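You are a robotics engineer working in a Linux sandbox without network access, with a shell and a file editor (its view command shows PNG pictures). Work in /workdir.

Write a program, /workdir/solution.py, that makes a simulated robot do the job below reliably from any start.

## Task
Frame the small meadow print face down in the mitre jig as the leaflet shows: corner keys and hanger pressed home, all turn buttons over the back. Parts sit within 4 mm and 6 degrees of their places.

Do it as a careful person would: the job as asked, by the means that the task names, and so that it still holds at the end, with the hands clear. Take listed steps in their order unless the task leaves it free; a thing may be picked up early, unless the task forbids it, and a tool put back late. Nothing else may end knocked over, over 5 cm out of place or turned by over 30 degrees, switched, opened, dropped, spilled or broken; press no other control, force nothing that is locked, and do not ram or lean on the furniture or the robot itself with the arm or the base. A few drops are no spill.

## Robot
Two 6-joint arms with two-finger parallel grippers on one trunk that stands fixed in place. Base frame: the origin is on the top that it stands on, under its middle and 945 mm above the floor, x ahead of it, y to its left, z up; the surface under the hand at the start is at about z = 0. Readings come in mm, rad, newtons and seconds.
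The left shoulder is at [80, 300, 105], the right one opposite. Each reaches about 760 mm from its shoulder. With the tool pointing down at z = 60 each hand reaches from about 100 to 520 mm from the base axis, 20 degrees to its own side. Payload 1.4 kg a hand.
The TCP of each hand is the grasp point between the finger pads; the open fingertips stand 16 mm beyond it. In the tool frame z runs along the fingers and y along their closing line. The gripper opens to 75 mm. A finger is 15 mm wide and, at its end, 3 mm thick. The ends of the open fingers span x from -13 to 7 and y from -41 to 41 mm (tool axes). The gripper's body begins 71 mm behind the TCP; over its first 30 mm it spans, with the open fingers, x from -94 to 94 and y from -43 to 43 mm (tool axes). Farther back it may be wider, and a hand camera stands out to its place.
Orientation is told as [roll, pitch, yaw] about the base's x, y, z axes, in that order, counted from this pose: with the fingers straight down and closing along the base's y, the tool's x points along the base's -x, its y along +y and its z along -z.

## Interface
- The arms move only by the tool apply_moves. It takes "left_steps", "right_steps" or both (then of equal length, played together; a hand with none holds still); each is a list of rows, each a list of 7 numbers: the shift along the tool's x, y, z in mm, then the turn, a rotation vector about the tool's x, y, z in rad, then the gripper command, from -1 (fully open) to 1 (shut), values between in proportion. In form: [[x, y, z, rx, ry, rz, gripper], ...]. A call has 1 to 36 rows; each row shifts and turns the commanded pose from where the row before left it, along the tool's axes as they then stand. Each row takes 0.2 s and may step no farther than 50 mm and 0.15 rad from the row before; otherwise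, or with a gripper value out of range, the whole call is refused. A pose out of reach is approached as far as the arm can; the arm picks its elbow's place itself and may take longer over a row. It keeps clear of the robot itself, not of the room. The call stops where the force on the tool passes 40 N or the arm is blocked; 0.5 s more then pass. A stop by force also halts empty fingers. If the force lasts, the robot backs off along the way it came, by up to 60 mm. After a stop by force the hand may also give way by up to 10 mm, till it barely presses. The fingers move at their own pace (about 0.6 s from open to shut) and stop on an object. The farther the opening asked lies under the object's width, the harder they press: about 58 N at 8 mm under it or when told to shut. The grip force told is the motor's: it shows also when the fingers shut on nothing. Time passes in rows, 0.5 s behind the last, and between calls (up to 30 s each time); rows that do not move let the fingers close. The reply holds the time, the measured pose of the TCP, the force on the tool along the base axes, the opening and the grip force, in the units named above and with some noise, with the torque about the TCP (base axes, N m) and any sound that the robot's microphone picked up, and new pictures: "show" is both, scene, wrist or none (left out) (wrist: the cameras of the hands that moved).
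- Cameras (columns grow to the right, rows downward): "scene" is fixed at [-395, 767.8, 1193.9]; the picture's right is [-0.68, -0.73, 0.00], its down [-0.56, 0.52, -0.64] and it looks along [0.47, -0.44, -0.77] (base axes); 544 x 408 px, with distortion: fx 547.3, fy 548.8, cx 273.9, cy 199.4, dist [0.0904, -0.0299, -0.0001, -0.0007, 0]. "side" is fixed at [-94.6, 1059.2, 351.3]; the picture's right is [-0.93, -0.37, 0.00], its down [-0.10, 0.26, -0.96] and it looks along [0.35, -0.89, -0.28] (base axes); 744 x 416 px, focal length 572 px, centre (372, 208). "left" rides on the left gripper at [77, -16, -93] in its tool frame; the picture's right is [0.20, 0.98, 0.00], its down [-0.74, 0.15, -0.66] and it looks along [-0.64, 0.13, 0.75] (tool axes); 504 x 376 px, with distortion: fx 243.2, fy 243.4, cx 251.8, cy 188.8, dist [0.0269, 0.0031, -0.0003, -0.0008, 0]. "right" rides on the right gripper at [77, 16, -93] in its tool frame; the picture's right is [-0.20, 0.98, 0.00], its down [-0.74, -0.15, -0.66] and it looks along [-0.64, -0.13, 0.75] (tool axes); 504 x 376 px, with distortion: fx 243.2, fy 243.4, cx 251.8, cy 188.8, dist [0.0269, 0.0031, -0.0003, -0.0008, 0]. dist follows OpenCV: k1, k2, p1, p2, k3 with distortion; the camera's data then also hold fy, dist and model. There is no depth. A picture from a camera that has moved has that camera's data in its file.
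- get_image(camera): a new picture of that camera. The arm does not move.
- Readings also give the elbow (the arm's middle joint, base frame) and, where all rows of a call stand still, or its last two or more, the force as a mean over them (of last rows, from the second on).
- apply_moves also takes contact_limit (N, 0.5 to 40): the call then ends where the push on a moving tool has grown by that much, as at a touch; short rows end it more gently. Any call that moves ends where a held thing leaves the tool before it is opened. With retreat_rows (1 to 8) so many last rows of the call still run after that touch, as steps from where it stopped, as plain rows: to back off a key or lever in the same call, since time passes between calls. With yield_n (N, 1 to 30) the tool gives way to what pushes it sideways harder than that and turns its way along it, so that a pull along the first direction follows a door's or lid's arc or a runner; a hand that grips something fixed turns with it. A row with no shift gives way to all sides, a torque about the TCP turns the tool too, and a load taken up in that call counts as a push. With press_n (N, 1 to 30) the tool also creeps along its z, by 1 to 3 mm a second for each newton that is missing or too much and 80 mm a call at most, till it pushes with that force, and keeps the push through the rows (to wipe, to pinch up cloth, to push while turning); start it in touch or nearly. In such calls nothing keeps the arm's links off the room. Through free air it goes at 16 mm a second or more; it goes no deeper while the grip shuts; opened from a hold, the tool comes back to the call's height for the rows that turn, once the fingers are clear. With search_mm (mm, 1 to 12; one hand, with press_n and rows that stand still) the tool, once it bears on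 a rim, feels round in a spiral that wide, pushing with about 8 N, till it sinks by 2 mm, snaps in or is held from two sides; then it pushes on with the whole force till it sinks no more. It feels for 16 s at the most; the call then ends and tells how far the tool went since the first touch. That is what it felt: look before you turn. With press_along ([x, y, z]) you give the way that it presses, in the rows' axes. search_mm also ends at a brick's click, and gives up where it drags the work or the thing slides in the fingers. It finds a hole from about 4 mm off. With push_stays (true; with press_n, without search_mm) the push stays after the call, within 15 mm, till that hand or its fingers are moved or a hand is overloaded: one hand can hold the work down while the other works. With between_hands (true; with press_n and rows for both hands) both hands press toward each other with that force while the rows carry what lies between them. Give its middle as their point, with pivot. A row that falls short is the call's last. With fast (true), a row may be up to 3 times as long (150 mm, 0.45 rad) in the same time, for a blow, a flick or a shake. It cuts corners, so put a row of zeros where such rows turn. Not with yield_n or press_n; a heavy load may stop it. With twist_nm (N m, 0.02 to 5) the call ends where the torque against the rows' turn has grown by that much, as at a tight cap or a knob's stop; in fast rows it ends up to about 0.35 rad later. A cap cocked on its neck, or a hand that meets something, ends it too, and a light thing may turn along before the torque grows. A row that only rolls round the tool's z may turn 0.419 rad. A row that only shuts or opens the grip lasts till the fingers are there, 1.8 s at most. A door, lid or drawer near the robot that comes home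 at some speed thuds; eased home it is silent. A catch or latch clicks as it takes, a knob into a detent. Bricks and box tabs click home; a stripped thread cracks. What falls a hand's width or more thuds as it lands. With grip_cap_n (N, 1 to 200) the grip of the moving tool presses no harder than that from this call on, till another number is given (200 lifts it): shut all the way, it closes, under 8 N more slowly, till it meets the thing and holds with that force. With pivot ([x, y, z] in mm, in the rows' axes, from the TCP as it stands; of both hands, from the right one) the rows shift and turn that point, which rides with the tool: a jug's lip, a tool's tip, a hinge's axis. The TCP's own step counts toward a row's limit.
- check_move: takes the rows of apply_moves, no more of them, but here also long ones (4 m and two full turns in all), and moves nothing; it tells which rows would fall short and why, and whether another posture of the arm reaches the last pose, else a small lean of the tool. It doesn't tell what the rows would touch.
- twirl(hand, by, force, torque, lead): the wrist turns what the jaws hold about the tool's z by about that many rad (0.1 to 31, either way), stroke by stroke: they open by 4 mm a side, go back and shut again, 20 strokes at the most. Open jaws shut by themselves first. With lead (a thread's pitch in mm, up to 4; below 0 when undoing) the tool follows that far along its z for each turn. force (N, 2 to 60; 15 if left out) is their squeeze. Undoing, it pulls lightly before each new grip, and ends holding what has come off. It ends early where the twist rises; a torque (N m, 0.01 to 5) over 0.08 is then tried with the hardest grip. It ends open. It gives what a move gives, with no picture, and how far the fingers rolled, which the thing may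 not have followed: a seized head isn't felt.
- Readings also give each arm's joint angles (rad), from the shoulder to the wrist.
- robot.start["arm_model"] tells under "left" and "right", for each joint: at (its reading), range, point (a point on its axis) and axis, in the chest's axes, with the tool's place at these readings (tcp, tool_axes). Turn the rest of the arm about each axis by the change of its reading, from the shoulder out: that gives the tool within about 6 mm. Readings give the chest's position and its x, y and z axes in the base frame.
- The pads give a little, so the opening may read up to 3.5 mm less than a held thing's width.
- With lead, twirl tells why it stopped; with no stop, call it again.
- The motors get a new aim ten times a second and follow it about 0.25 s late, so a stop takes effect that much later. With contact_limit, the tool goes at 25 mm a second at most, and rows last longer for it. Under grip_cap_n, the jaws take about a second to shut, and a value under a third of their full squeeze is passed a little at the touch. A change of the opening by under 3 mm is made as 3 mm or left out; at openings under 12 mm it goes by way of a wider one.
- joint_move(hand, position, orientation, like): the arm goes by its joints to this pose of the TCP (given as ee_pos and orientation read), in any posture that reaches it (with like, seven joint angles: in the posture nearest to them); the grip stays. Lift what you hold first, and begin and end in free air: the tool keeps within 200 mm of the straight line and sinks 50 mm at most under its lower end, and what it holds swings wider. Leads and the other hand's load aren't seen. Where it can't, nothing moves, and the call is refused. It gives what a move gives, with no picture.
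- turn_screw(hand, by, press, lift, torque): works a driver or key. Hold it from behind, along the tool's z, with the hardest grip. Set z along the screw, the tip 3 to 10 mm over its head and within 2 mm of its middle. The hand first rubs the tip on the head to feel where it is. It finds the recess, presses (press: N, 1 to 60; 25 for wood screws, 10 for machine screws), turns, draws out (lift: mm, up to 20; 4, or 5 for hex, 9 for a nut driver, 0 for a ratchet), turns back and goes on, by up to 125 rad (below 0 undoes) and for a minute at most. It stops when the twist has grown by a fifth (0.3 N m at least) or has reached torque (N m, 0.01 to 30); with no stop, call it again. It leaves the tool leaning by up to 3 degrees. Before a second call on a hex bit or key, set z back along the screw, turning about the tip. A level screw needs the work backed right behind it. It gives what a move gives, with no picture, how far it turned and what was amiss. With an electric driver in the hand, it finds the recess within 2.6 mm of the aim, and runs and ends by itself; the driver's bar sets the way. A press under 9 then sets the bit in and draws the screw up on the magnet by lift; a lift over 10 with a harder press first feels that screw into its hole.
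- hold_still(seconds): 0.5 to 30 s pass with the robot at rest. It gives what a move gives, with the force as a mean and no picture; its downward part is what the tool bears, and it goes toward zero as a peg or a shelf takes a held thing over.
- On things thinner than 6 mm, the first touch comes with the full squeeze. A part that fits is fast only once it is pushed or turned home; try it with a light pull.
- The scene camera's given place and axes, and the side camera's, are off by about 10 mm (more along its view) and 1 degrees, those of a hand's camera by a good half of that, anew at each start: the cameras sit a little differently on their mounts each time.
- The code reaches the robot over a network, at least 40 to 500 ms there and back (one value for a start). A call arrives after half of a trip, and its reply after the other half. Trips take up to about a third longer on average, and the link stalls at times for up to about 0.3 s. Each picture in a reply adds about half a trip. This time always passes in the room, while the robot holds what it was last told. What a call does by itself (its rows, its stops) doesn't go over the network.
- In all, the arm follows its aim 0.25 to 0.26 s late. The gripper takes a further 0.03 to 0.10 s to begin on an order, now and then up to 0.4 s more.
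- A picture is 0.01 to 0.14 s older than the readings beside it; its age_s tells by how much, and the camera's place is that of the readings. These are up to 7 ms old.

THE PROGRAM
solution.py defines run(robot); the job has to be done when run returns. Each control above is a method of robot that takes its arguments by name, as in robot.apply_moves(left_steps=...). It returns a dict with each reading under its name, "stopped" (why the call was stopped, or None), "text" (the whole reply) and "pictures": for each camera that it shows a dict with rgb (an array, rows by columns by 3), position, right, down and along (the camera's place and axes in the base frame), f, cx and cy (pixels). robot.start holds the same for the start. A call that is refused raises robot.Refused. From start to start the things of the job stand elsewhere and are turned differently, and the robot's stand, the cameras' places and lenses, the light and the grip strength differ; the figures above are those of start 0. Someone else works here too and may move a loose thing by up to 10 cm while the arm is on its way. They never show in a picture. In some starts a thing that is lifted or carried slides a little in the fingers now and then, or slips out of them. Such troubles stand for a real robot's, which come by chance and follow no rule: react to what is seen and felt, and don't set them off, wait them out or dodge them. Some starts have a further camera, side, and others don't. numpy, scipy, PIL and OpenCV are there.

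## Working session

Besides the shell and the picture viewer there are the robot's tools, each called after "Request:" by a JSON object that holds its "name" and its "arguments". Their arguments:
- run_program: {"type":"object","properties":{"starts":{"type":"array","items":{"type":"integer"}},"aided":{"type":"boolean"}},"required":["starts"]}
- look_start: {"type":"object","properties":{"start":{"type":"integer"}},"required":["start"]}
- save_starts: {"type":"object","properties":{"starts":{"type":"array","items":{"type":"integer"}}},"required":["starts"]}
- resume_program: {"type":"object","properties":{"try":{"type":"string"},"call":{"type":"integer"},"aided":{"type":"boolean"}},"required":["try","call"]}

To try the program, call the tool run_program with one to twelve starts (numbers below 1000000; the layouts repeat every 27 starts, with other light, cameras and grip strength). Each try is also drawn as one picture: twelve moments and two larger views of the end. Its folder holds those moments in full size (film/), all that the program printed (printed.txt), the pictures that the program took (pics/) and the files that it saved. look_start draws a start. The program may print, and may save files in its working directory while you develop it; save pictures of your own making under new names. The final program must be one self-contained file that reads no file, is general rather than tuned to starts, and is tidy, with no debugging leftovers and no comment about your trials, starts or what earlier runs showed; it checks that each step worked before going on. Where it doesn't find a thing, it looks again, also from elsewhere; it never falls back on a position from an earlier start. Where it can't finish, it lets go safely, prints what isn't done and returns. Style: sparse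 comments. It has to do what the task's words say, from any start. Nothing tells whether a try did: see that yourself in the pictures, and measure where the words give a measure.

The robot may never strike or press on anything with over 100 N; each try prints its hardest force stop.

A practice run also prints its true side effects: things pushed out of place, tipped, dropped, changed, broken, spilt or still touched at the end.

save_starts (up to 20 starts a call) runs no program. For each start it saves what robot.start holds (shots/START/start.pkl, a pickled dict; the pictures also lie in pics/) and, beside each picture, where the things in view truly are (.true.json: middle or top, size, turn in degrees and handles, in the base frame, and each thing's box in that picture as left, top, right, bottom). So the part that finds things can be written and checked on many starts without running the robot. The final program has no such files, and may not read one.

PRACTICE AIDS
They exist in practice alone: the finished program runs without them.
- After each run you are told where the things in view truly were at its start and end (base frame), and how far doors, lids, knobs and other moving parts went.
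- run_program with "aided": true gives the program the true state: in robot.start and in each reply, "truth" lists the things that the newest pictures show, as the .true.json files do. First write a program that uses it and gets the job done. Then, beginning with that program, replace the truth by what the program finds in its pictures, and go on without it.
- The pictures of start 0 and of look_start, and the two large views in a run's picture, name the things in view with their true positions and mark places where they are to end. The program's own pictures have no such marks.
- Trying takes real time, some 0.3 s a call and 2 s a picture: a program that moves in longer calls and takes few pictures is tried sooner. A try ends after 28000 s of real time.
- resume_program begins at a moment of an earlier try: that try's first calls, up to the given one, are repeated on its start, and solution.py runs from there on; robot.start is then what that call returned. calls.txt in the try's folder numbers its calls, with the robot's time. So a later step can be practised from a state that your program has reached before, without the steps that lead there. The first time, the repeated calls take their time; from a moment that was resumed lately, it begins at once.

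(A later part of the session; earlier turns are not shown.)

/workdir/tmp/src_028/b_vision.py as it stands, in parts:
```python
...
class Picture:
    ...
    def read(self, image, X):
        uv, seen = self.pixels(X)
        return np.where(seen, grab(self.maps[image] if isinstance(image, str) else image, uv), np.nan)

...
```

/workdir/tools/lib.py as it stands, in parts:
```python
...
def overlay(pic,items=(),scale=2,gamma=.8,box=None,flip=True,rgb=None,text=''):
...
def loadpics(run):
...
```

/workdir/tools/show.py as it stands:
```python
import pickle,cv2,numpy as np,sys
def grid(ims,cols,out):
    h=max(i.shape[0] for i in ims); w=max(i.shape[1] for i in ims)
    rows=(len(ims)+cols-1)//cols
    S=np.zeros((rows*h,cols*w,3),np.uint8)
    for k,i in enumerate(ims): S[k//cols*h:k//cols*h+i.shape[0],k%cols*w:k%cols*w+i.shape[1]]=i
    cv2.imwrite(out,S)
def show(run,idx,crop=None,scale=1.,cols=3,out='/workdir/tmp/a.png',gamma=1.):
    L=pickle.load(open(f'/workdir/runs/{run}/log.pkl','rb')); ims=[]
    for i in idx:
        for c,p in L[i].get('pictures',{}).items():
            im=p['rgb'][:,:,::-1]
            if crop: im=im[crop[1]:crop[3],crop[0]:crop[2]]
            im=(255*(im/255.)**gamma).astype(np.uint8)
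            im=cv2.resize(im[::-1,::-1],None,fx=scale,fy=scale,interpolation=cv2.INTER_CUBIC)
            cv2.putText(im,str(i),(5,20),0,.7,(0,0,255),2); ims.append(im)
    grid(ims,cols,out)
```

Request:
{"name": "run_program", "arguments": {"starts": [1,3,7,8,11,12,13,25,6,9], "aided": true}}

```text
start 1: the program ran to its end; ended at 1090 s after 627 calls; force stops 0; side effects: none; picture: runs/029_start1/film.png
truly, at the start (base frame, mm): long walnut moulding middle [264.0, 86.0, 11.0], turned 8.0 degrees; short walnut moulding middle [497.0, 304.0, 11.0], turned 8.0 degrees; long walnut moulding middle [309.0, 456.0, 11.0], turned 13.0 degrees; short walnut moulding middle [319.0, 229.0, 11.0], turned -5.0 degrees; acrylic glazing middle [478.0, -410.0, 70.0], turned 15.0 degrees; window mount middle [496.0, -479.0, 70.0], turned 15.0 degrees; small meadow print middle [468.0, -375.0, 70.0], turned 15.0 degrees; foam filler sheet middle [487.0, -446.0, 70.0], turned 15.0 degrees; hardboard back middle [506.0, -517.0, 70.0], turned 15.0 degrees; dovetail key middle [177.0, -503.0, 8.0], turned 178.0 degrees; dovetail key middle [217.0, -246.0, 8.0], turned 38.0 degrees; dovetail key middle [262.0, -472.0, 8.0], turned 22.0 degrees; dovetail key middle [285.0, -312.0, 8.0], turned 165.0 degrees; press-on hanger middle [350.0, -568.0, 5.0], turned -145.0 degrees; sixth turn button middle [329.0, 230.0, 26.0], turned to 0.0 degrees (shut 0.0, open 110.0); third turn button middle [507.0, 307.0, 26.0], turned to 0.0 degrees (shut 0.0, open 110.0)
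truly, at the end (base frame, mm): long walnut moulding middle [374.0, -85.0, 23.0], turned 90.0 degrees; short walnut moulding middle [301.0, 15.0, 23.0], turned -180.0 degrees; long walnut moulding middle [226.0, -86.0, 23.0], turned -90.0 degrees; short walnut moulding middle [300.0, -185.0, 23.0], turned 0.0 degrees; acrylic glazing middle [301.0, -86.0, 21.0], turned -90.0 degrees; window mount middle [300.0, -87.0, 23.0], turned -90.0 degrees; small meadow print middle [300.0, -86.0, 25.0], turned -90.0 degrees; foam filler sheet middle [300.0, -86.0, 28.0], turned -90.0 degrees; hardboard back middle [506.0, -517.0, 70.0], turned 15.0 degrees; dovetail key middle [226.0, -185.0, 28.0], turned 0.0 degrees; dovetail key middle [375.0, 15.0, 28.0], turned -1.0 degrees; dovetail key middle [226.0, 14.0, 28.0], turned 90.0 degrees; dovetail key middle [375.0, -185.0, 28.0], turned 90.0 degrees; press-on hanger middle [350.0, -568.0, 5.0], turned -145.0 degrees; wave print middle [293.0, 585.0, 21.0], turned -90.0 degrees; bow print middle [293.0, 675.0, 21.0], turned -90.0 degrees
truly, parts that move: sixth turn button turns from 0 (shut) to 110 (open) degrees: 0 at the start, 0 to 0 on the way, 0 at the end; third turn button turns from 0 (shut) to 110 (open) degrees: 0 at the start, 0 to 0 on the way, 0 at the end; fourth turn button turns from 0 (shut) to 110 (open) degrees: 0 at the start, 0 to 0 on the way, 0 at the end; fifth turn button turns from 0 (shut) to 110 (open) degrees: 0 at the start, 0 to 0 on the way, 0 at the end; first turn button turns from 0 (shut) to 110 (open) degrees: 0 at the start, 0 to 0 on the way, 0 at the end; second turn button turns from 0 (shut) to 110 (open) degrees: 0 at the start, 0 to 0 on the way, 0 at the end
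<run_path>.Failed: the back is out of reach

start 3: the program ran to its end; ended at 1702 s after 929 calls; force stops 0; side effects: none; picture: runs/029_start3/film.png
truly, at the start (base frame, mm): long walnut moulding middle [334.0, 416.0, 11.0], turned -10.0 degrees; short walnut moulding middle [303.0, 492.0, 11.0], turned 3.0 degrees; long walnut moulding middle [348.0, 594.0, 11.0], turned -27.0 degrees; short walnut moulding middle [252.0, 339.0, 11.0], turned -178.0 degrees; acrylic glazing middle [436.0, -223.0, 70.0], turned 0.0 degrees; window mount middle [436.0, -295.0, 70.0], turned 0.0 degrees; small meadow print middle [436.0, -187.0, 70.0], turned 0.0 degrees; foam filler sheet middle [436.0, -260.0, 70.0], turned 0.0 degrees; hardboard back middle [435.0, -334.0, 70.0], turned 0.0 degrees; dovetail key middle [383.0, -390.0, 8.0], turned -86.0 degrees; dovetail key middle [333.0, -74.0, 8.0], turned -151.0 degrees; dovetail key middle [196.0, -358.0, 8.0], turned -151.0 degrees; dovetail key middle [404.0, -50.0, 8.0], turned 144.0 degrees; press-on hanger middle [152.0, -269.0, 5.0], turned -74.0 degrees; second turn button middle [383.0, 409.0, 26.0], turned to 0.0 degrees (shut 0.0, open 110.0); first turn button middle [305.0, 423.0, 26.0], turned to 0.0 degrees (shut 0.0, open 110.0)
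truly, at the end (base frame, mm): long walnut moulding middle [226.0, 115.0, 23.0], turned -90.0 degrees; short walnut moulding middle [300.0, 15.0, 23.0], turned 0.0 degrees; long walnut moulding middle [374.0, 115.0, 23.0], turned 90.0 degrees; short walnut moulding middle [300.0, 215.0, 23.0], turned 180.0 degrees; acrylic glazing middle [300.0, 114.0, 21.0], turned -90.0 degrees; window mount middle [299.0, 114.0, 23.0], turned -90.0 degrees; small meadow print middle [299.0, 114.0, 25.0], turned -90.0 degrees; foam filler sheet middle [300.0, 114.0, 28.0], turned -90.0 degrees; hardboard back middle [298.0, 116.0, 35.0], turned -90.0 degrees; dovetail key middle [225.0, 15.0, 28.0], turned 0.0 degrees; dovetail key middle [375.0, 215.0, 28.0], turned 1.0 degrees; dovetail key middle [375.0, 15.0, 28.0], turned 90.0 degrees; dovetail key middle [225.0, 215.0, 28.0], turned 90.0 degrees; press-on hanger middle [330.0, 116.0, 38.0], turned -90.0 degrees; sixth turn button middle [300.0, 202.0, 38.0], turned to 89.2 degrees (shut 0.0, open 110.0); first turn button middle [238.0, 154.0, 38.0], turned to 88.9 degrees (shut 0.0, open 110.0)
truly, parts that move: second turn button turns from 0 (shut) to 110 (open) degrees: 0 at the start, 0 to 89.1 on the way, 89.1 at the end; first turn button turns from 0 (shut) to 110 (open) degrees: 0 at the start, 0 to 88.9 on the way, 88.9 at the end; sixth turn button turns from 0 (shut) to 110 (open) degrees: 0 at the start, 0 to 89.2 on the way, 89.2 at the end; third turn button turns from 0 (shut) to 110 (open) degrees: 0 at the start, 0 to 89.3 on the way, 86.5 at the end; fourth turn button turns from 0 (shut) to 110 (open) degrees: 0 at the start, 0 to 90.1 on the way, 89.8 at the end; fifth turn button turns from 0 (shut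) to 110 (open) degrees: 0 at the start, 0 to 89.1 on the way, 89.1 at the end
DONE

start 7: the program ran to its end; ended at 1901 s after 1137 calls; force stops 0; side effects: none; picture: runs/029_start7/film.png
truly, at the start (base frame, mm): long walnut moulding middle [499.0, 367.0, 11.0], turned -4.0 degrees; short walnut moulding middle [485.0, 456.0, 11.0], turned 15.0 degrees; long walnut moulding middle [390.0, 604.0, 11.0], turned 0.0 degrees; short walnut moulding middle [176.0, 458.0, 11.0], turned 159.0 degrees; acrylic glazing middle [507.0, -185.0, 70.0], turned -3.0 degrees; window mount middle [504.0, -259.0, 70.0], turned -3.0 degrees; small meadow print middle [510.0, -151.0, 70.0], turned -3.0 degrees; foam filler sheet middle [506.0, -224.0, 70.0], turned -3.0 degrees; hardboard back middle [502.0, -298.0, 70.0], turned -3.0 degrees; dovetail key middle [375.0, -236.0, 8.0], turned -85.0 degrees; dovetail key middle [258.0, -115.0, 8.0], turned -38.0 degrees; dovetail key middle [103.0, -151.0, 8.0], turned -64.0 degrees; dovetail key middle [337.0, -305.0, 8.0], turned -58.0 degrees; press-on hanger middle [306.0, -352.0, 5.0], turned -94.0 degrees; first turn button middle [470.0, 371.0, 26.0], turned to 0.0 degrees (shut 0.0, open 110.0); second turn button middle [549.0, 366.0, 26.0], turned to 0.0 degrees (shut 0.0, open 110.0)
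truly, at the end (base frame, mm): long walnut moulding middle [226.0, 115.0, 23.0], turned -90.0 degrees; short walnut moulding middle [300.0, 215.0, 23.0], turned 180.0 degrees; long walnut moulding middle [374.0, 115.0, 23.0], turned 90.0 degrees; short walnut moulding middle [300.0, 15.0, 23.0], turned 0.0 degrees; acrylic glazing middle [299.0, 114.0, 21.0], turned -90.0 degrees; window mount middle [301.0, 115.0, 23.0], turned -90.0 degrees; small meadow print middle [301.0, 113.0, 25.0], turned -90.0 degrees; foam filler sheet middle [301.0, 114.0, 28.0], turned -90.0 degrees; hardboard back middle [299.0, 113.0, 35.0], turned -90.0 degrees; dovetail key middle [225.0, 15.0, 28.0], turned 0.0 degrees; dovetail key middle [375.0, 215.0, 28.0], turned 179.0 degrees; dovetail key middle [374.0, 15.0, 28.0], turned 89.0 degrees; dovetail key middle [226.0, 215.0, 28.0], turned 91.0 degrees; press-on hanger middle [330.0, 114.0, 38.0], turned -88.0 degrees; third turn button middle [300.0, 202.0, 38.0], turned to 89.4 degrees (shut 0.0, open 110.0); first turn button middle [238.0, 154.0, 38.0], turned to 89.5 degrees (shut 0.0, open 110.0)
truly, parts that move: first turn button turns from 0 (shut) to 110 (open) degrees: 0 at the start, 0 to 89.5 on the way, 89.5 at the end; second turn button turns from 0 (shut) to 110 (open) degrees: 0 at the start, 0 to 89.5 on the way, 89.5 at the end; sixth turn button turns from 0 (shut) to 110 (open) degrees: 0 at the start, 0 to 89.3 on the way, 89.3 at the end; fourth turn button turns from 0 (shut) to 110 (open) degrees: 0 at the start, 0 to 89.8 on the way, 89.8 at the end; third turn button turns from 0 (shut) to 110 (open) degrees: 0 at the start, 0 to 89.4 on the way, 89.4 at the end; fifth turn button turns from 0 (shut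) to 110 (open) degrees: 0 at the start, 0 to 89.7 on the way, 89.7 at the end
DONE

start 8: the program ran to its end; ended at 793 s after 446 calls; force stops 0; side effects: none; picture: runs/029_start8/film.png
truly, at the start (base frame, mm): long walnut moulding middle [289.0, 147.0, 11.0], turned -2.0 degrees; short walnut moulding middle [375.0, 287.0, 11.0], turned -1.0 degrees; long walnut moulding middle [453.0, 390.0, 11.0], turned 21.0 degrees; short walnut moulding middle [267.0, 214.0, 11.0], turned 7.0 degrees; acrylic glazing middle [421.0, -389.0, 70.0], turned -3.0 degrees; window mount middle [417.0, -461.0, 70.0], turned -3.0 degrees; small meadow print middle [423.0, -353.0, 70.0], turned -3.0 degrees; foam filler sheet middle [419.0, -426.0, 70.0], turned -3.0 degrees; hardboard back middle [416.0, -500.0, 70.0], turned -3.0 degrees; dovetail key middle [216.0, -312.0, 8.0], turned -154.0 degrees; dovetail key middle [165.0, -196.0, 8.0], turned 175.0 degrees; dovetail key middle [488.0, -579.0, 8.0], turned -149.0 degrees; press-on hanger middle [389.0, -273.0, 5.0], turned 82.0 degrees; third turn button middle [385.0, 289.0, 26.0], turned to 0.0 degrees (shut 0.0, open 110.0); fourth turn button middle [425.0, 382.0, 26.0], turned to 0.0 degrees (shut 0.0, open 110.0); sixth turn button middle [277.0, 218.0, 26.0], turned to 0.0 degrees (shut 0.0, open 110.0)
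truly, at the end (base frame, mm): long walnut moulding middle [374.0, -84.0, 23.0], turned 90.0 degrees; short walnut moulding middle [301.0, -185.0, 23.0], turned 0.0 degrees; long walnut moulding middle [226.0, -85.0, 23.0], turned -90.0 degrees; short walnut moulding middle [300.0, 15.0, 23.0], turned -180.0 degrees; acrylic glazing middle [421.0, -389.0, 70.0], turned -3.0 degrees; window mount middle [417.0, -461.0, 70.0], turned -3.0 degrees; small meadow print middle [423.0, -353.0, 70.0], turned -3.0 degrees; foam filler sheet middle [419.0, -426.0, 70.0], turned -3.0 degrees; hardboard back middle [416.0, -500.0, 70.0], turned -3.0 degrees; dovetail key middle [375.0, 15.0, 28.0], turned 0.0 degrees; dovetail key middle [341.0, -147.0, 27.0], turned -172.0 degrees; dovetail key middle [488.0, -579.0, 8.0], turned -149.0 degrees; wave print middle [293.0, 585.0, 21.0], turned -90.0 degrees; slotted sheet holder middle [419.0, -426.0, 13.0], turned -93.0 degrees; third turn button middle [311.0, -183.0, 38.0], turned to 0.0 degrees (shut 0.0, open 110.0); bow print middle [293.0, 675.0, 21.0], turned -90.0 degrees
truly, parts that move: third turn button turns from 0 (shut) to 110 (open) degrees: 0 at the start, 0 to 0 on the way, 0 at the end; fourth turn button turns from 0 (shut) to 110 (open) degrees: 0 at the start, 0 to 0 on the way, 0 at the end; sixth turn button turns from 0 (shut) to 110 (open) degrees: 0 at the start, 0 to 0 on the way, 0 at the end; first turn button turns from 0 (shut) to 110 (open) degrees: 0 at the start, 0 to 0 on the way, 0 at the end; second turn button turns from 0 (shut) to 110 (open) degrees: 0 at the start, 0 to 0 on the way, 0 at the end; fifth turn button turns from 0 (shut) to 110 (open) degrees: 0 at the start, 0 to 0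 on the way, 0 at the end
<run_path>.Failed: not found: key

start 11: the program ran to its end; ended at 680 s after 420 calls; force stops 0; side effects: none; picture: runs/029_start11/film.png
truly, at the start (base frame, mm): long walnut moulding middle [255.0, 360.0, 11.0], turned -3.0 degrees; short walnut moulding middle [411.0, 536.0, 11.0], turned 6.0 degrees; long walnut moulding middle [414.0, 598.0, 11.0], turned 2.0 degrees; short walnut moulding middle [418.0, 451.0, 11.0], turned -13.0 degrees; acrylic glazing middle [396.0, -180.0, 70.0], turned 5.0 degrees; window mount middle [402.0, -252.0, 70.0], turned 5.0 degrees; small meadow print middle [393.0, -144.0, 70.0], turned 5.0 degrees; foam filler sheet middle [399.0, -217.0, 70.0], turned 5.0 degrees; hardboard back middle [405.0, -291.0, 70.0], turned 5.0 degrees; dovetail key middle [80.0, -181.0, 8.0], turned -146.0 degrees; dovetail key middle [164.0, -377.0, 8.0], turned -93.0 degrees; dovetail key middle [464.0, -377.0, 8.0], turned 61.0 degrees; dovetail key middle [361.0, -381.0, 8.0], turned 39.0 degrees; press-on hanger middle [221.0, -110.0, 5.0], turned 41.0 degrees; second turn button middle [305.0, 359.0, 26.0], turned to 0.0 degrees (shut 0.0, open 110.0); sixth turn button middle [428.0, 451.0, 26.0], turned to 0.0 degrees (shut 0.0, open 110.0)
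truly, at the end (base frame, mm): long walnut moulding middle [374.0, 114.0, 23.0], turned 90.0 degrees; short walnut moulding middle [299.0, 214.0, 23.0], turned -180.0 degrees; long walnut moulding middle [226.0, 115.0, 23.0], turned -90.0 degrees; short walnut moulding middle [300.0, 15.0, 23.0], turned 0.0 degrees; acrylic glazing middle [396.0, -180.0, 70.0], turned 5.0 degrees; window mount middle [402.0, -252.0, 70.0], turned 5.0 degrees; small meadow print middle [393.0, -144.0, 70.0], turned 5.0 degrees; foam filler sheet middle [399.0, -217.0, 70.0], turned 5.0 degrees; hardboard back middle [405.0, -291.0, 70.0], turned 5.0 degrees; dovetail key middle [97.0, -260.0, 8.0], turned -153.0 degrees; dovetail key middle [375.0, 14.0, 28.0], turned 89.0 degrees; dovetail key middle [374.0, 215.0, 28.0], turned 180.0 degrees; press-on hanger middle [221.0, -110.0, 5.0], turned 41.0 degrees; third turn button middle [289.0, 212.0, 38.0], turned to 0.0 degrees (shut 0.0, open 110.0); fourth turn button middle [228.0, 144.0, 38.0], turned to 0.0 degrees (shut 0.0, open 110.0); slotted sheet holder middle [399.0, -218.0, 13.0], turned -85.0 degrees
truly, parts that move: second turn button turns from 0 (shut) to 110 (open) degrees: 0 at the start, 0 to 0 on the way, 0 at the end; sixth turn button turns from 0 (shut) to 110 (open) degrees: 0 at the start, 0 to 0 on the way, 0 at the end; first turn button turns from 0 (shut) to 110 (open) degrees: 0 at the start, 0 to 0 on the way, 0 at the end; third turn button turns from 0 (shut) to 110 (open) degrees: 0 at the start, 0 to 0 on the way, 0 at the end; fourth turn button turns from 0 (shut) to 110 (open) degrees: 0 at the start, 0 to 0 on the way, 0 at the end; fifth turn button turns from 0 (shut) to 110 (open) degrees: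 0 at the start, 0 to 0 on the way, 0 at the end
<run_path>.Failed: a key could not be fitted

start 12: the program ran to its end; ended at 1735 s after 988 calls; force stops 0; side effects: none; picture: runs/029_start12/film.png
truly, at the start (base frame, mm): long walnut moulding middle [290.0, 338.0, 11.0], turned -28.0 degrees; short walnut moulding middle [306.0, 507.0, 11.0], turned -11.0 degrees; long walnut moulding middle [285.0, 640.0, 11.0], turned 22.0 degrees; short walnut moulding middle [353.0, 443.0, 11.0], turned 0.0 degrees; acrylic glazing middle [477.0, -178.0, 70.0], turned 6.0 degrees; window mount middle [484.0, -249.0, 70.0], turned 6.0 degrees; small meadow print middle [473.0, -142.0, 70.0], turned 6.0 degrees; foam filler sheet middle [480.0, -215.0, 70.0], turned 6.0 degrees; hardboard back middle [488.0, -288.0, 70.0], turned 6.0 degrees; dovetail key middle [189.0, -208.0, 8.0], turned -101.0 degrees; dovetail key middle [330.0, -305.0, 8.0], turned -51.0 degrees; dovetail key middle [406.0, -355.0, 8.0], turned -124.0 degrees; dovetail key middle [223.0, -384.0, 8.0], turned -88.0 degrees; press-on hanger middle [243.0, -39.0, 5.0], turned 1.0 degrees; second turn button middle [335.0, 316.0, 26.0], turned to 0.0 degrees (shut 0.0, open 110.0); first turn button middle [265.0, 353.0, 26.0], turned to 0.0 degrees (shut 0.0, open 110.0)
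truly, at the end (base frame, mm): long walnut moulding middle [374.0, 115.0, 23.0], turned 90.0 degrees; short walnut moulding middle [300.0, 15.0, 23.0], turned 0.0 degrees; long walnut moulding middle [226.0, 115.0, 23.0], turned -90.0 degrees; short walnut moulding middle [301.0, 214.0, 23.0], turned 180.0 degrees; acrylic glazing middle [300.0, 114.0, 21.0], turned -90.0 degrees; window mount middle [302.0, 116.0, 23.0], turned -90.0 degrees; small meadow print middle [301.0, 115.0, 25.0], turned -91.0 degrees; foam filler sheet middle [300.0, 114.0, 28.0], turned -90.0 degrees; hardboard back middle [302.0, 113.0, 35.0], turned -90.0 degrees; dovetail key middle [375.0, 215.0, 28.0], turned 1.0 degrees; dovetail key middle [226.0, 215.0, 28.0], turned -91.0 degrees; dovetail key middle [225.0, 15.0, 28.0], turned -1.0 degrees; dovetail key middle [375.0, 15.0, 28.0], turned -91.0 degrees; press-on hanger middle [333.0, 114.0, 38.0], turned -89.0 degrees; sixth turn button middle [301.0, 202.0, 38.0], turned to 90.0 degrees (shut 0.0, open 110.0); fourth turn button middle [238.0, 154.0, 38.0], turned to 89.7 degrees (shut 0.0, open 110.0)
truly, parts that move: second turn button turns from 0 (shut) to 110 (open) degrees: 0 at the start, 0 to 89.7 on the way, 89.7 at the end; first turn button turns from 0 (shut) to 110 (open) degrees: 0 at the start, 0 to 89.9 on the way, 89.9 at the end; sixth turn button turns from 0 (shut) to 110 (open) degrees: 0 at the start, 0 to 90 on the way, 90 at the end; third turn button turns from 0 (shut) to 110 (open) degrees: 0 at the start, 0 to 89.5 on the way, 89.5 at the end; fourth turn button turns from 0 (shut) to 110 (open) degrees: 0 at the start, 0 to 89.7 on the way, 89.7 at the end; fifth turn button turns from 0 (shut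) to 110 (open) degrees: 0 at the start, 0 to 89.4 on the way, 89.4 at the end
DONE

start 13: the program ran to its end; ended at 1061 s after 563 calls; force stops 0; side effects: none; picture: runs/029_start13/film.png
truly, at the start (base frame, mm): long walnut moulding middle [254.0, 106.0, 11.0], turned 7.0 degrees; short walnut moulding middle [300.0, 301.0, 11.0], turned 8.0 degrees; long walnut moulding middle [311.0, 363.0, 11.0], turned 0.0 degrees; short walnut moulding middle [322.0, 185.0, 11.0], turned 7.0 degrees; acrylic glazing middle [427.0, -398.0, 70.0], turned -5.0 degrees; window mount middle [421.0, -469.0, 70.0], turned -5.0 degrees; small meadow print middle [431.0, -360.0, 70.0], turned -5.0 degrees; foam filler sheet middle [424.0, -435.0, 70.0], turned -5.0 degrees; hardboard back middle [417.0, -509.0, 70.0], turned -5.0 degrees; dovetail key middle [176.0, -436.0, 8.0], turned 22.0 degrees; dovetail key middle [237.0, -352.0, 8.0], turned 72.0 degrees; dovetail key middle [443.0, -283.0, 8.0], turned 72.0 degrees; dovetail key middle [459.0, -588.0, 8.0], turned -123.0 degrees; press-on hanger middle [356.0, -278.0, 5.0], turned 109.0 degrees; fifth turn button middle [361.0, 365.0, 26.0], turned to 0.0 degrees (shut 0.0, open 110.0); third turn button middle [310.0, 304.0, 26.0], turned to 0.0 degrees (shut 0.0, open 110.0)
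truly, at the end (base frame, mm): long walnut moulding middle [374.0, -85.0, 23.0], turned 90.0 degrees; short walnut moulding middle [300.0, -185.0, 23.0], turned 0.0 degrees; long walnut moulding middle [226.0, -86.0, 23.0], turned -90.0 degrees; short walnut moulding middle [300.0, 15.0, 23.0], turned -180.0 degrees; acrylic glazing middle [298.0, -81.0, 28.0], turned -90.0 degrees; window mount middle [421.0, -469.0, 70.0], turned -5.0 degrees; small meadow print middle [431.0, -360.0, 70.0], turned -5.0 degrees; foam filler sheet middle [424.0, -435.0, 70.0], turned -5.0 degrees; hardboard back middle [417.0, -509.0, 70.0], turned -5.0 degrees; dovetail key middle [375.0, -185.0, 28.0], turned 89.0 degrees; dovetail key middle [374.0, 15.0, 28.0], turned -179.0 degrees; dovetail key middle [225.0, 14.0, 28.0], turned 91.0 degrees; press-on hanger middle [356.0, -278.0, 5.0], turned 109.0 degrees; wave print middle [293.0, 585.0, 21.0], turned -90.0 degrees; slotted sheet holder middle [424.0, -435.0, 13.0], turned -95.0 degrees; bow print middle [293.0, 675.0, 21.0], turned -90.0 degrees
truly, parts that move: fifth turn button turns from 0 (shut) to 110 (open) degrees: 0 at the start, 0 to 0 on the way, 0 at the end; third turn button turns from 0 (shut) to 110 (open) degrees: 0 at the start, 0 to 0 on the way, 0 at the end; fourth turn button turns from 0 (shut) to 110 (open) degrees: 0 at the start, 0 to 0 on the way, 0 at the end; first turn button turns from 0 (shut) to 110 (open) degrees: 0 at the start, 0 to 0 on the way, 0 at the end; sixth turn button turns from 0 (shut) to 110 (open) degrees: 0 at the start, 0 to 0 on the way, 0 at the end; second turn button turns from 0 (shut) to 110 (open) degrees: 0 at the start, 0 to 0 on the way, 0 at the end
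<run_path>.Failed: the glazing does not lie flat in the frame

start 25: the program ran to its end; ended at 1384 s after 839 calls; force stops 0; side effects: none; picture: runs/029_start25/film.png
truly, at the start (base frame, mm): long walnut moulding middle [286.0, 215.0, 11.0], turned 10.0 degrees; short walnut moulding middle [279.0, 320.0, 11.0], turned -4.0 degrees; long walnut moulding middle [339.0, 390.0, 11.0], turned -8.0 degrees; short walnut moulding middle [201.0, 104.0, 11.0], turned -4.0 degrees; acrylic glazing middle [471.0, -420.0, 70.0], turned -21.0 degrees; window mount middle [445.0, -487.0, 70.0], turned -21.0 degrees; small meadow print middle [484.0, -386.0, 70.0], turned -21.0 degrees; foam filler sheet middle [458.0, -455.0, 70.0], turned -21.0 degrees; hardboard back middle [431.0, -524.0, 70.0], turned -21.0 degrees; dovetail key middle [269.0, -325.0, 8.0], turned -49.0 degrees; dovetail key middle [183.0, -339.0, 8.0], turned 164.0 degrees; dovetail key middle [254.0, -229.0, 8.0], turned -30.0 degrees; dovetail key middle [153.0, -224.0, 8.0], turned -49.0 degrees; press-on hanger middle [212.0, -565.0, 5.0], turned 165.0 degrees; fifth turn button middle [389.0, 385.0, 26.0], turned to 0.0 degrees (shut 0.0, open 110.0); second turn button middle [335.0, 226.0, 26.0], turned to 0.0 degrees (shut 0.0, open 110.0)
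truly, at the end (base frame, mm): long walnut moulding middle [374.0, -85.0, 23.0], turned 90.0 degrees; short walnut moulding middle [301.0, 15.0, 23.0], turned 180.0 degrees; long walnut moulding middle [226.0, -85.0, 23.0], turned -90.0 degrees; short walnut moulding middle [300.0, -184.0, 23.0], turned 0.0 degrees; acrylic glazing middle [301.0, -85.0, 21.0], turned -90.0 degrees; window mount middle [300.0, -85.0, 23.0], turned -90.0 degrees; small meadow print middle [301.0, -86.0, 25.0], turned -90.0 degrees; foam filler sheet middle [300.0, -86.0, 28.0], turned -90.0 degrees; hardboard back middle [299.0, -85.0, 35.0], turned -90.0 degrees; dovetail key middle [374.0, -185.0, 28.0], turned -89.0 degrees; dovetail key middle [226.0, 15.0, 28.0], turned -90.0 degrees; dovetail key middle [225.0, -185.0, 28.0], turned 0.0 degrees; dovetail key middle [375.0, 15.0, 28.0], turned 0.0 degrees; press-on hanger middle [331.0, -85.0, 38.0], turned -89.0 degrees; wave print middle [293.0, 585.0, 21.0], turned -90.0 degrees; sixth turn button middle [300.0, -172.0, 38.0], turned to 89.4 degrees (shut 0.0, open 110.0)
truly, parts that move: fifth turn button turns from 0 (shut) to 110 (open) degrees: 0 at the start, 0 to 90.4 on the way, 90.4 at the end; second turn button turns from 0 (shut) to 110 (open) degrees: 0 at the start, 0 to 89.8 on the way, 89.8 at the end; fourth turn button turns from 0 (shut) to 110 (open) degrees: 0 at the start, 0 to 89.7 on the way, 89.7 at the end; third turn button turns from 0 (shut) to 110 (open) degrees: 0 at the start, 0 to 89.6 on the way, 89.6 at the end; first turn button turns from 0 (shut) to 110 (open) degrees: 0 at the start, 0 to 89.6 on the way, 89.6 at the end; sixth turn button turns from 0 (shut) to 110 (open) degrees: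 0 at the start, 0 to 89.4 on the way, 89.4 at the end
DONE

start 6: the program ran to its end; ended at 1103 s after 540 calls; force stops 0; side effects: none; picture: runs/029_start6/film.png
truly, at the start (base frame, mm): long walnut moulding middle [283.0, 121.0, 11.0], turned 14.0 degrees; short walnut moulding middle [338.0, 303.0, 11.0], turned -8.0 degrees; long walnut moulding middle [386.0, 377.0, 11.0], turned 0.0 degrees; short walnut moulding middle [333.0, 213.0, 11.0], turned -4.0 degrees; acrylic glazing middle [412.0, -379.0, 70.0], turned -11.0 degrees; window mount middle [398.0, -450.0, 70.0], turned -11.0 degrees; small meadow print middle [418.0, -344.0, 70.0], turned -11.0 degrees; foam filler sheet middle [404.0, -416.0, 70.0], turned -11.0 degrees; hardboard back middle [390.0, -488.0, 70.0], turned -11.0 degrees; dovetail key middle [447.0, -548.0, 8.0], turned 168.0 degrees; dovetail key middle [309.0, -275.0, 8.0], turned 74.0 degrees; dovetail key middle [395.0, -582.0, 8.0], turned 137.0 degrees; press-on hanger middle [260.0, -268.0, 5.0], turned -104.0 degrees; third turn button middle [348.0, 303.0, 26.0], turned to 0.0 degrees (shut 0.0, open 110.0); fifth turn button middle [435.0, 379.0, 26.0], turned to 0.0 degrees (shut 0.0, open 110.0); fourth turn button middle [356.0, 379.0, 26.0], turned to 0.0 degrees (shut 0.0, open 110.0)
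truly, at the end (base frame, mm): long walnut moulding middle [374.0, -85.0, 23.0], turned 90.0 degrees; short walnut moulding middle [301.0, -184.0, 23.0], turned 0.0 degrees; long walnut moulding middle [226.0, -85.0, 23.0], turned -90.0 degrees; short walnut moulding middle [300.0, 15.0, 23.0], turned 180.0 degrees; acrylic glazing middle [412.0, -379.0, 70.0], turned -11.0 degrees; window mount middle [398.0, -450.0, 70.0], turned -11.0 degrees; small meadow print middle [421.0, -344.0, 70.0], turned -11.0 degrees; foam filler sheet middle [405.0, -416.0, 70.0], turned -11.0 degrees; hardboard back middle [390.0, -489.0, 70.0], turned -11.0 degrees; dovetail key middle [375.0, -185.0, 28.0], turned -90.0 degrees; press-on hanger middle [260.0, -268.0, 5.0], turned -104.0 degrees; wave print middle [293.0, 585.0, 21.0], turned -90.0 degrees; slotted sheet holder middle [405.0, -416.0, 13.0], turned -101.0 degrees; bow print middle [293.0, 675.0, 21.0], turned -90.0 degrees; third turn button middle [311.0, -182.0, 38.0], turned to 0.0 degrees (shut 0.0, open 110.0); print rest middle [375.0, 630.0, 9.0], turned -90.0 degrees
truly, parts that move: third turn button turns from 0 (shut) to 110 (open) degrees: 0 at the start, 0 to 0 on the way, 0 at the end; fifth turn button turns from 0 (shut) to 110 (open) degrees: 0 at the start, 0 to 0 on the way, 0 at the end; fourth turn button turns from 0 (shut) to 110 (open) degrees: 0 at the start, 0 to 0 on the way, 0 at the end; first turn button turns from 0 (shut) to 110 (open) degrees: 0 at the start, 0 to 0 on the way, 0 at the end; sixth turn button turns from 0 (shut) to 110 (open) degrees: 0 at the start, 0 to 0 on the way, 0 at the end; second turn button turns from 0 (shut) to 110 (open) degrees: 0 at the start,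 0 to 0 on the way, 0 at the end
<run_path>.Failed: not found: key

start 9: the program ran to its end; ended at 1689 s after 897 calls; force stops 0; side effects: none; picture: runs/029_start9/film.png
truly, at the start (base frame, mm): long walnut moulding middle [207.0, 97.0, 11.0], turned 31.0 degrees; short walnut moulding middle [402.0, 296.0, 11.0], turned -4.0 degrees; long walnut moulding middle [255.0, 370.0, 11.0], turned 3.0 degrees; short walnut moulding middle [341.0, 237.0, 11.0], turned 4.0 degrees; acrylic glazing middle [464.0, -381.0, 70.0], turned -6.0 degrees; window mount middle [457.0, -453.0, 70.0], turned -6.0 degrees; small meadow print middle [468.0, -345.0, 70.0], turned -6.0 degrees; foam filler sheet middle [460.0, -418.0, 70.0], turned -6.0 degrees; hardboard back middle [453.0, -492.0, 70.0], turned -6.0 degrees; dovetail key middle [297.0, -327.0, 8.0], turned 172.0 degrees; dovetail key middle [174.0, -485.0, 8.0], turned -26.0 degrees; dovetail key middle [465.0, -578.0, 8.0], turned -8.0 degrees; dovetail key middle [405.0, -568.0, 8.0], turned -24.0 degrees; press-on hanger middle [326.0, -463.0, 5.0], turned 49.0 degrees; third turn button middle [413.0, 297.0, 26.0], turned to 0.0 degrees (shut 0.0, open 110.0); sixth turn button middle [351.0, 239.0, 26.0], turned to 0.0 degrees (shut 0.0, open 110.0)
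truly, at the end (base frame, mm): long walnut moulding middle [374.0, -85.0, 23.0], turned 90.0 degrees; short walnut moulding middle [300.0, 14.0, 23.0], turned -180.0 degrees; long walnut moulding middle [226.0, -85.0, 23.0], turned -90.0 degrees; short walnut moulding middle [300.0, -185.0, 23.0], turned 0.0 degrees; acrylic glazing middle [300.0, -86.0, 21.0], turned -90.0 degrees; window mount middle [299.0, -87.0, 23.0], turned -90.0 degrees; small meadow print middle [301.0, -85.0, 25.0], turned -90.0 degrees; foam filler sheet middle [299.0, -86.0, 28.0], turned -90.0 degrees; hardboard back middle [301.0, -86.0, 35.0], turned -91.0 degrees; dovetail key middle [374.0, -185.0, 28.0], turned 89.0 degrees; dovetail key middle [375.0, 15.0, 28.0], turned -1.0 degrees; dovetail key middle [225.0, -185.0, 28.0], turned -180.0 degrees; dovetail key middle [226.0, 15.0, 28.0], turned 91.0 degrees; press-on hanger middle [332.0, -86.0, 38.0], turned -89.0 degrees; wave print middle [293.0, 585.0, 21.0], turned -90.0 degrees; bow print middle [293.0, 675.0, 21.0], turned -90.0 degrees
truly, parts that move: third turn button turns from 0 (shut) to 110 (open) degrees: 0 at the start, 0 to 89.5 on the way, 89.5 at the end; sixth turn button turns from 0 (shut) to 110 (open) degrees: 0 at the start, 0 to 89.1 on the way, 89.1 at the end; fourth turn button turns from 0 (shut) to 110 (open) degrees: 0 at the start, 0 to 89.6 on the way, 89.6 at the end; fifth turn button turns from 0 (shut) to 110 (open) degrees: 0 at the start, 0 to 89.8 on the way, 89.8 at the end; second turn button turns from 0 (shut) to 110 (open) degrees: 0 at the start, 0 to 90.1 on the way, 90.1 at the end; first turn button turns from 0 (shut) to 110 (open) degrees: 0 at the start, 0 to 89.7 on the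 way, 89.7 at the end
DONE
```

```bash
cd /workdir; echo "== 13"; sed -n '/CHECKPOINT set_keys/,/leaving/p' runs/029_start13/log.txt | grep -v anchor | cut -c1-150; echo "== 8"; sed -n '/CHECKPOINT lay_mould/,/leaving/p' runs/029_start8/log.txt | grep -v anchor | uniq | cut -c1-150
```

```text
== 13
[493 p77] CHECKPOINT set_keys t 920.5
[493 p77] draw glazing 7 [2, 3, 4, 7, 8, 9, 12, 13, 14]
[496 p78] racked 0.85 111 [ 0.   -0.01 -0.32  0.12  0.24  0.  ]
[501 p78] grip 1.1 [ 1.01 -0.16  0.27  0.09 -0.11  0.36]
[503 p78] handover [np.float64(55.5), np.float64(55.5), np.float64(55.5)]
[508 p78] taken 1.1 1.1 [ 1.01 -0.44  0.49  0.21  0.4   0.33] [-0.2  0.7  0.1] [ 0.7 -1.2  1.3]
[511 p78] CHECKPOINT handed glazing t 958.7
[517 p79] sheet 0.91 222 [ 2.13  3.21  0.15 -0.   -0.03  0.3 ]
[520 p80] sheet 0.93 242 [ 0.35 -0.41 -1.27 -0.19 -0.15 -0.11]
[524 p80] settled [-64.55 -84.06  25.1   62.45 -84.37  25.56]
[526 p80] settled [-63.13 -84.44  19.16  63.86 -84.89  20.38]
[528 p80] settled [-63.41 -87.29  12.05  63.59 -87.74  11.94]
[532 p80] settled [-64.18 -86.77   7.84  62.82 -87.45   7.34]
[534 p81] sheet 0.95 143 [ 0.53  0.15  0.29  0.01 -0.21  0.09]
[534 p81] edge [-63.51  63.49] [-86.74 -87.4 ] [7.9  7.89] [-0.3  1.   0.6]
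[536 p81] ramp 21.64 [-0.3   1.96 -0.68  0.21  0.32 -0.29] [23.35 69.49 28.43 23.69 46.53 47.73]
[540 p82] bare 17 32 [0. 0. 0. 0. 0. 0.]
[544 p82] rubbed [-1.5   0.4  -4.72 -1.06 -0.63 -0.09] [3.8 2.  7.2]
[548 p83] bare 16 29 [0. 0. 0. 0. 0. 0.]
[551 p83] rubbed [-1.03  0.18 -4.77 -0.94 -0.19  0.03] [4.  2.2 7.6]
[555 p84] bare 13 30 [0. 0. 0. 0. 0. 0.]
[558 p84] rubbed [-1.47  1.47 -4.89 -1.   -0.74  0.17] [3.6 2.4 7.9]
[562 p85] bare 17 27 [0. 0. 0. 0. 0. 0.]
[562 p85] leaving
== 8
[223 p40] CHECKPOINT lay_mouldings t 399.3
[232 p43] patch [ 326.7  -410.71    7.  ]
[238 p45] patch [ 491.7  -580.31    7.  ]
[241 p46] plan key [ 216.75 -312.54    0.  ] 4.79 right 1 [374.77  15.31  28.  ] -45.09 True
[248 p47] refit 1.0 32 [-0.2  -0.44 -0.02  0.15  0.03 -3.91]
[251 p48] refit 1.0 44 [ 0.48 -0.89  0.19  0.11  0.   -0.74]
[255 p48] grip 18.9 [-0.82 -0.08  0.1   0.02 -0.02 -1.02]
[259 p49] hold 1.0 23 [-0.59 -0.09 -0.09 -0.02  0.02 -0.01]
[259 p49] slot 0.85 50 [ 0.29 -0.16  0.01  0.    0.   -0.09]
[261 p49] offset [ 0.16  0.51  0.01 -0.1  -0.16 -0.02] [4.5 3.8 2. ]
[263 p50] hold 1.0 23 [-0.04 -0.06 -0.07 -0.02  0.02 -0.01]
[263 p50] slot 0.92 45 [-0.43  0.28 -0.02  0.    0.    0.34]
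[269 p50] dip 5 [-0.38 -0.12  0.  ] 4.06
[270 p50] dipped [-0.29 -0.46  0.  ] -5.17 [ 0.66 21.83  1.52 -0.33 -1.76 -0.31] [-4.  -3.5 -1.2]
[271 p50] offset [ 0.12  0.07 -3.33 -0.14  0.13  0.25] [4.6 4.1 2.2]
[275 p50] tips [-0.79  0.07 -1.19  0.04 -0.12 -0.01] [3.  2.9 0.8]
[276 p50] push 12.0 [5.8 5.9 4.4] [375.22  15.95  35.81] False
[277 p50] push 24.0 [5.9 5.8 7.6] [375.14  15.98  34.87] False
[278 p50] push 36.0 [ 3.2  3.5 11.7] [375.11  16.12  34.26] False
[279 p50] ODD apply_moves {} {'heard': 'snap'}
[279 p50] push 48.0 [ 2.1  2.2 14.7] [374.79  15.76  32.53] True
[282 p50] plan key [ 165.05 -195.17    0.  ] 9.79 left 3 [ 374.46 -184.89   28.  ] -135.09 True
[286 p51] refit 1.0 37 [-0.25  0.55 -0.74  0.06  0.06  0.09]
[289 p52] refit 0.89 33 [-0.52  1.15  0.07  0.01  0.06  0.87]
[299 p52] grip 18.9 [ 0.56 -0.15  0.82  0.48 -1.46 -0.12]
[303 p53] hold 0.86 18 [-15.58  -0.06  -5.55  -0.01  -0.15  -0.  ]
[303 p53] slot 0.94 50 [0.68 0.38 0.04 0.   0.   0.18]
[305 p53] offset [-0.17 -0.38 -0.62 -0.17 -0.12  0.14] [ 3.7 -4.7  0.1]
[307 p54] hold 0.81 17 [-1.17 -0.14 -0.22 -0.04 -0.03  0.03]
[307 p54] slot 1.0 47 [-0.62 -0.17  0.03  0.    0.   -0.02]
[309 p54] dip 1 [-0.02  0.24  0.  ] 4.11
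[310 p54] dipped [ 0.33 -0.54  0.  ] -1.35 [-0.26 10.45  1.01 -4.32 -1.09 -0.24] [-0.2 -0.6  1.7]
[311 p54] offset [-0.53  2.23 -0.31  0.37 -0.14  0.22] [ 4.3 -7.4  1.2]
[315 p54] tips [-2.15 -3.06 -1.02  0.06 -0.    0.07] [-0.3  0.3  1.8]
[318 p54] push 12.0 [ 0.3 -2.   5.4] [ 376.64 -188.8    35.67] False
[319 p54] push 24.0 [ 1.5 -3.5  9.5] [ 377.09 -189.26   31.1 ] False
[320 p54] push 36.0 [ 0.3 -2.9 11.9] [ 377.32 -189.66   30.24] False
[321 p54] push 48.0 [-0.5  0.1 13.6] [ 377.42 -189.39   29.76] False
[322 p54] push 60.0 [-3.1  3.3 16.1] [ 378.24 -189.25   28.89] False
[323 p54] push 71.58 [-5.4  6.  19.4] [ 378.35 -189.4    28.31] False
[324 p54] push 80.42 [-7.5  6.4 23. ] [ 378.42 -189.34   27.41] False
[325 p54] push 86.25 [-8.   9.5 23.5] [ 378.42 -189.46   27.02] False
[330 p54] tips [ 1.64 -1.06 -2.86  0.11  0.16  0.19] [-0.6 -0.4  1.7]
[334 p54] push 12.0 [ 2.7 -4.   1.1] [ 376.3  -186.2    36.87] False
[335 p54] push 24.0 [ 3.8 -6.8  3. ] [ 378.17 -189.23   33.24] False
[336 p54] push 36.0 [ 1.6 -3.9  4.8] [ 377.85 -189.26   32.58] False
[337 p54] push 48.0 [ 1.9 -3.2  8.5] [ 378.05 -189.15   31.79] False
[338 p54] push 60.0 [-0.7  0.2 11.4] [ 378.57 -189.5    31.  ] False
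[339 p54] push 72.0 [-3.1  2.7 14.8] [ 378.65 -189.34   30.13] False
[340 p54] push 84.0 [-4.2  4.6 18.5] [ 378.9  -189.37   28.95] False
[341 p54] push 93.58 [-7.   7.2 20. ] [ 378.84 -189.66   28.66] False
[350 p56] refit 0.0 0 [0. 0. 0. 0. 0. 0.]
[350 p56] TROUBLE the key is not where it was put
[355 p57] patch [ 344.47 -147.06   24.1 ]
[361 p59] patch [ 508.01 -365.94    7.  ]
[428 p79] patch [ 342.51 -363.6     7.  ]
[444 p84] leaving
```

```bash
cd /workdir && cat > tmp/v.py <<'E'
exec(open('tools/lib.py').read())
P=loadpics('029_start8')
ims=[overlay(P[i],scale=3,text=i,gamma=.7,box=(140,60,360,260)) for i in (49,52,53,54)]+[overlay(P[i],scale=1.5,text=i,gamma=.7,box=(30,0,470,376)) for i in (56,57)]
grid(ims,3,'tmp/a.png')
E
rm -f tmp/a.png; python3 tmp/v.py
```

```text
(no output)
```

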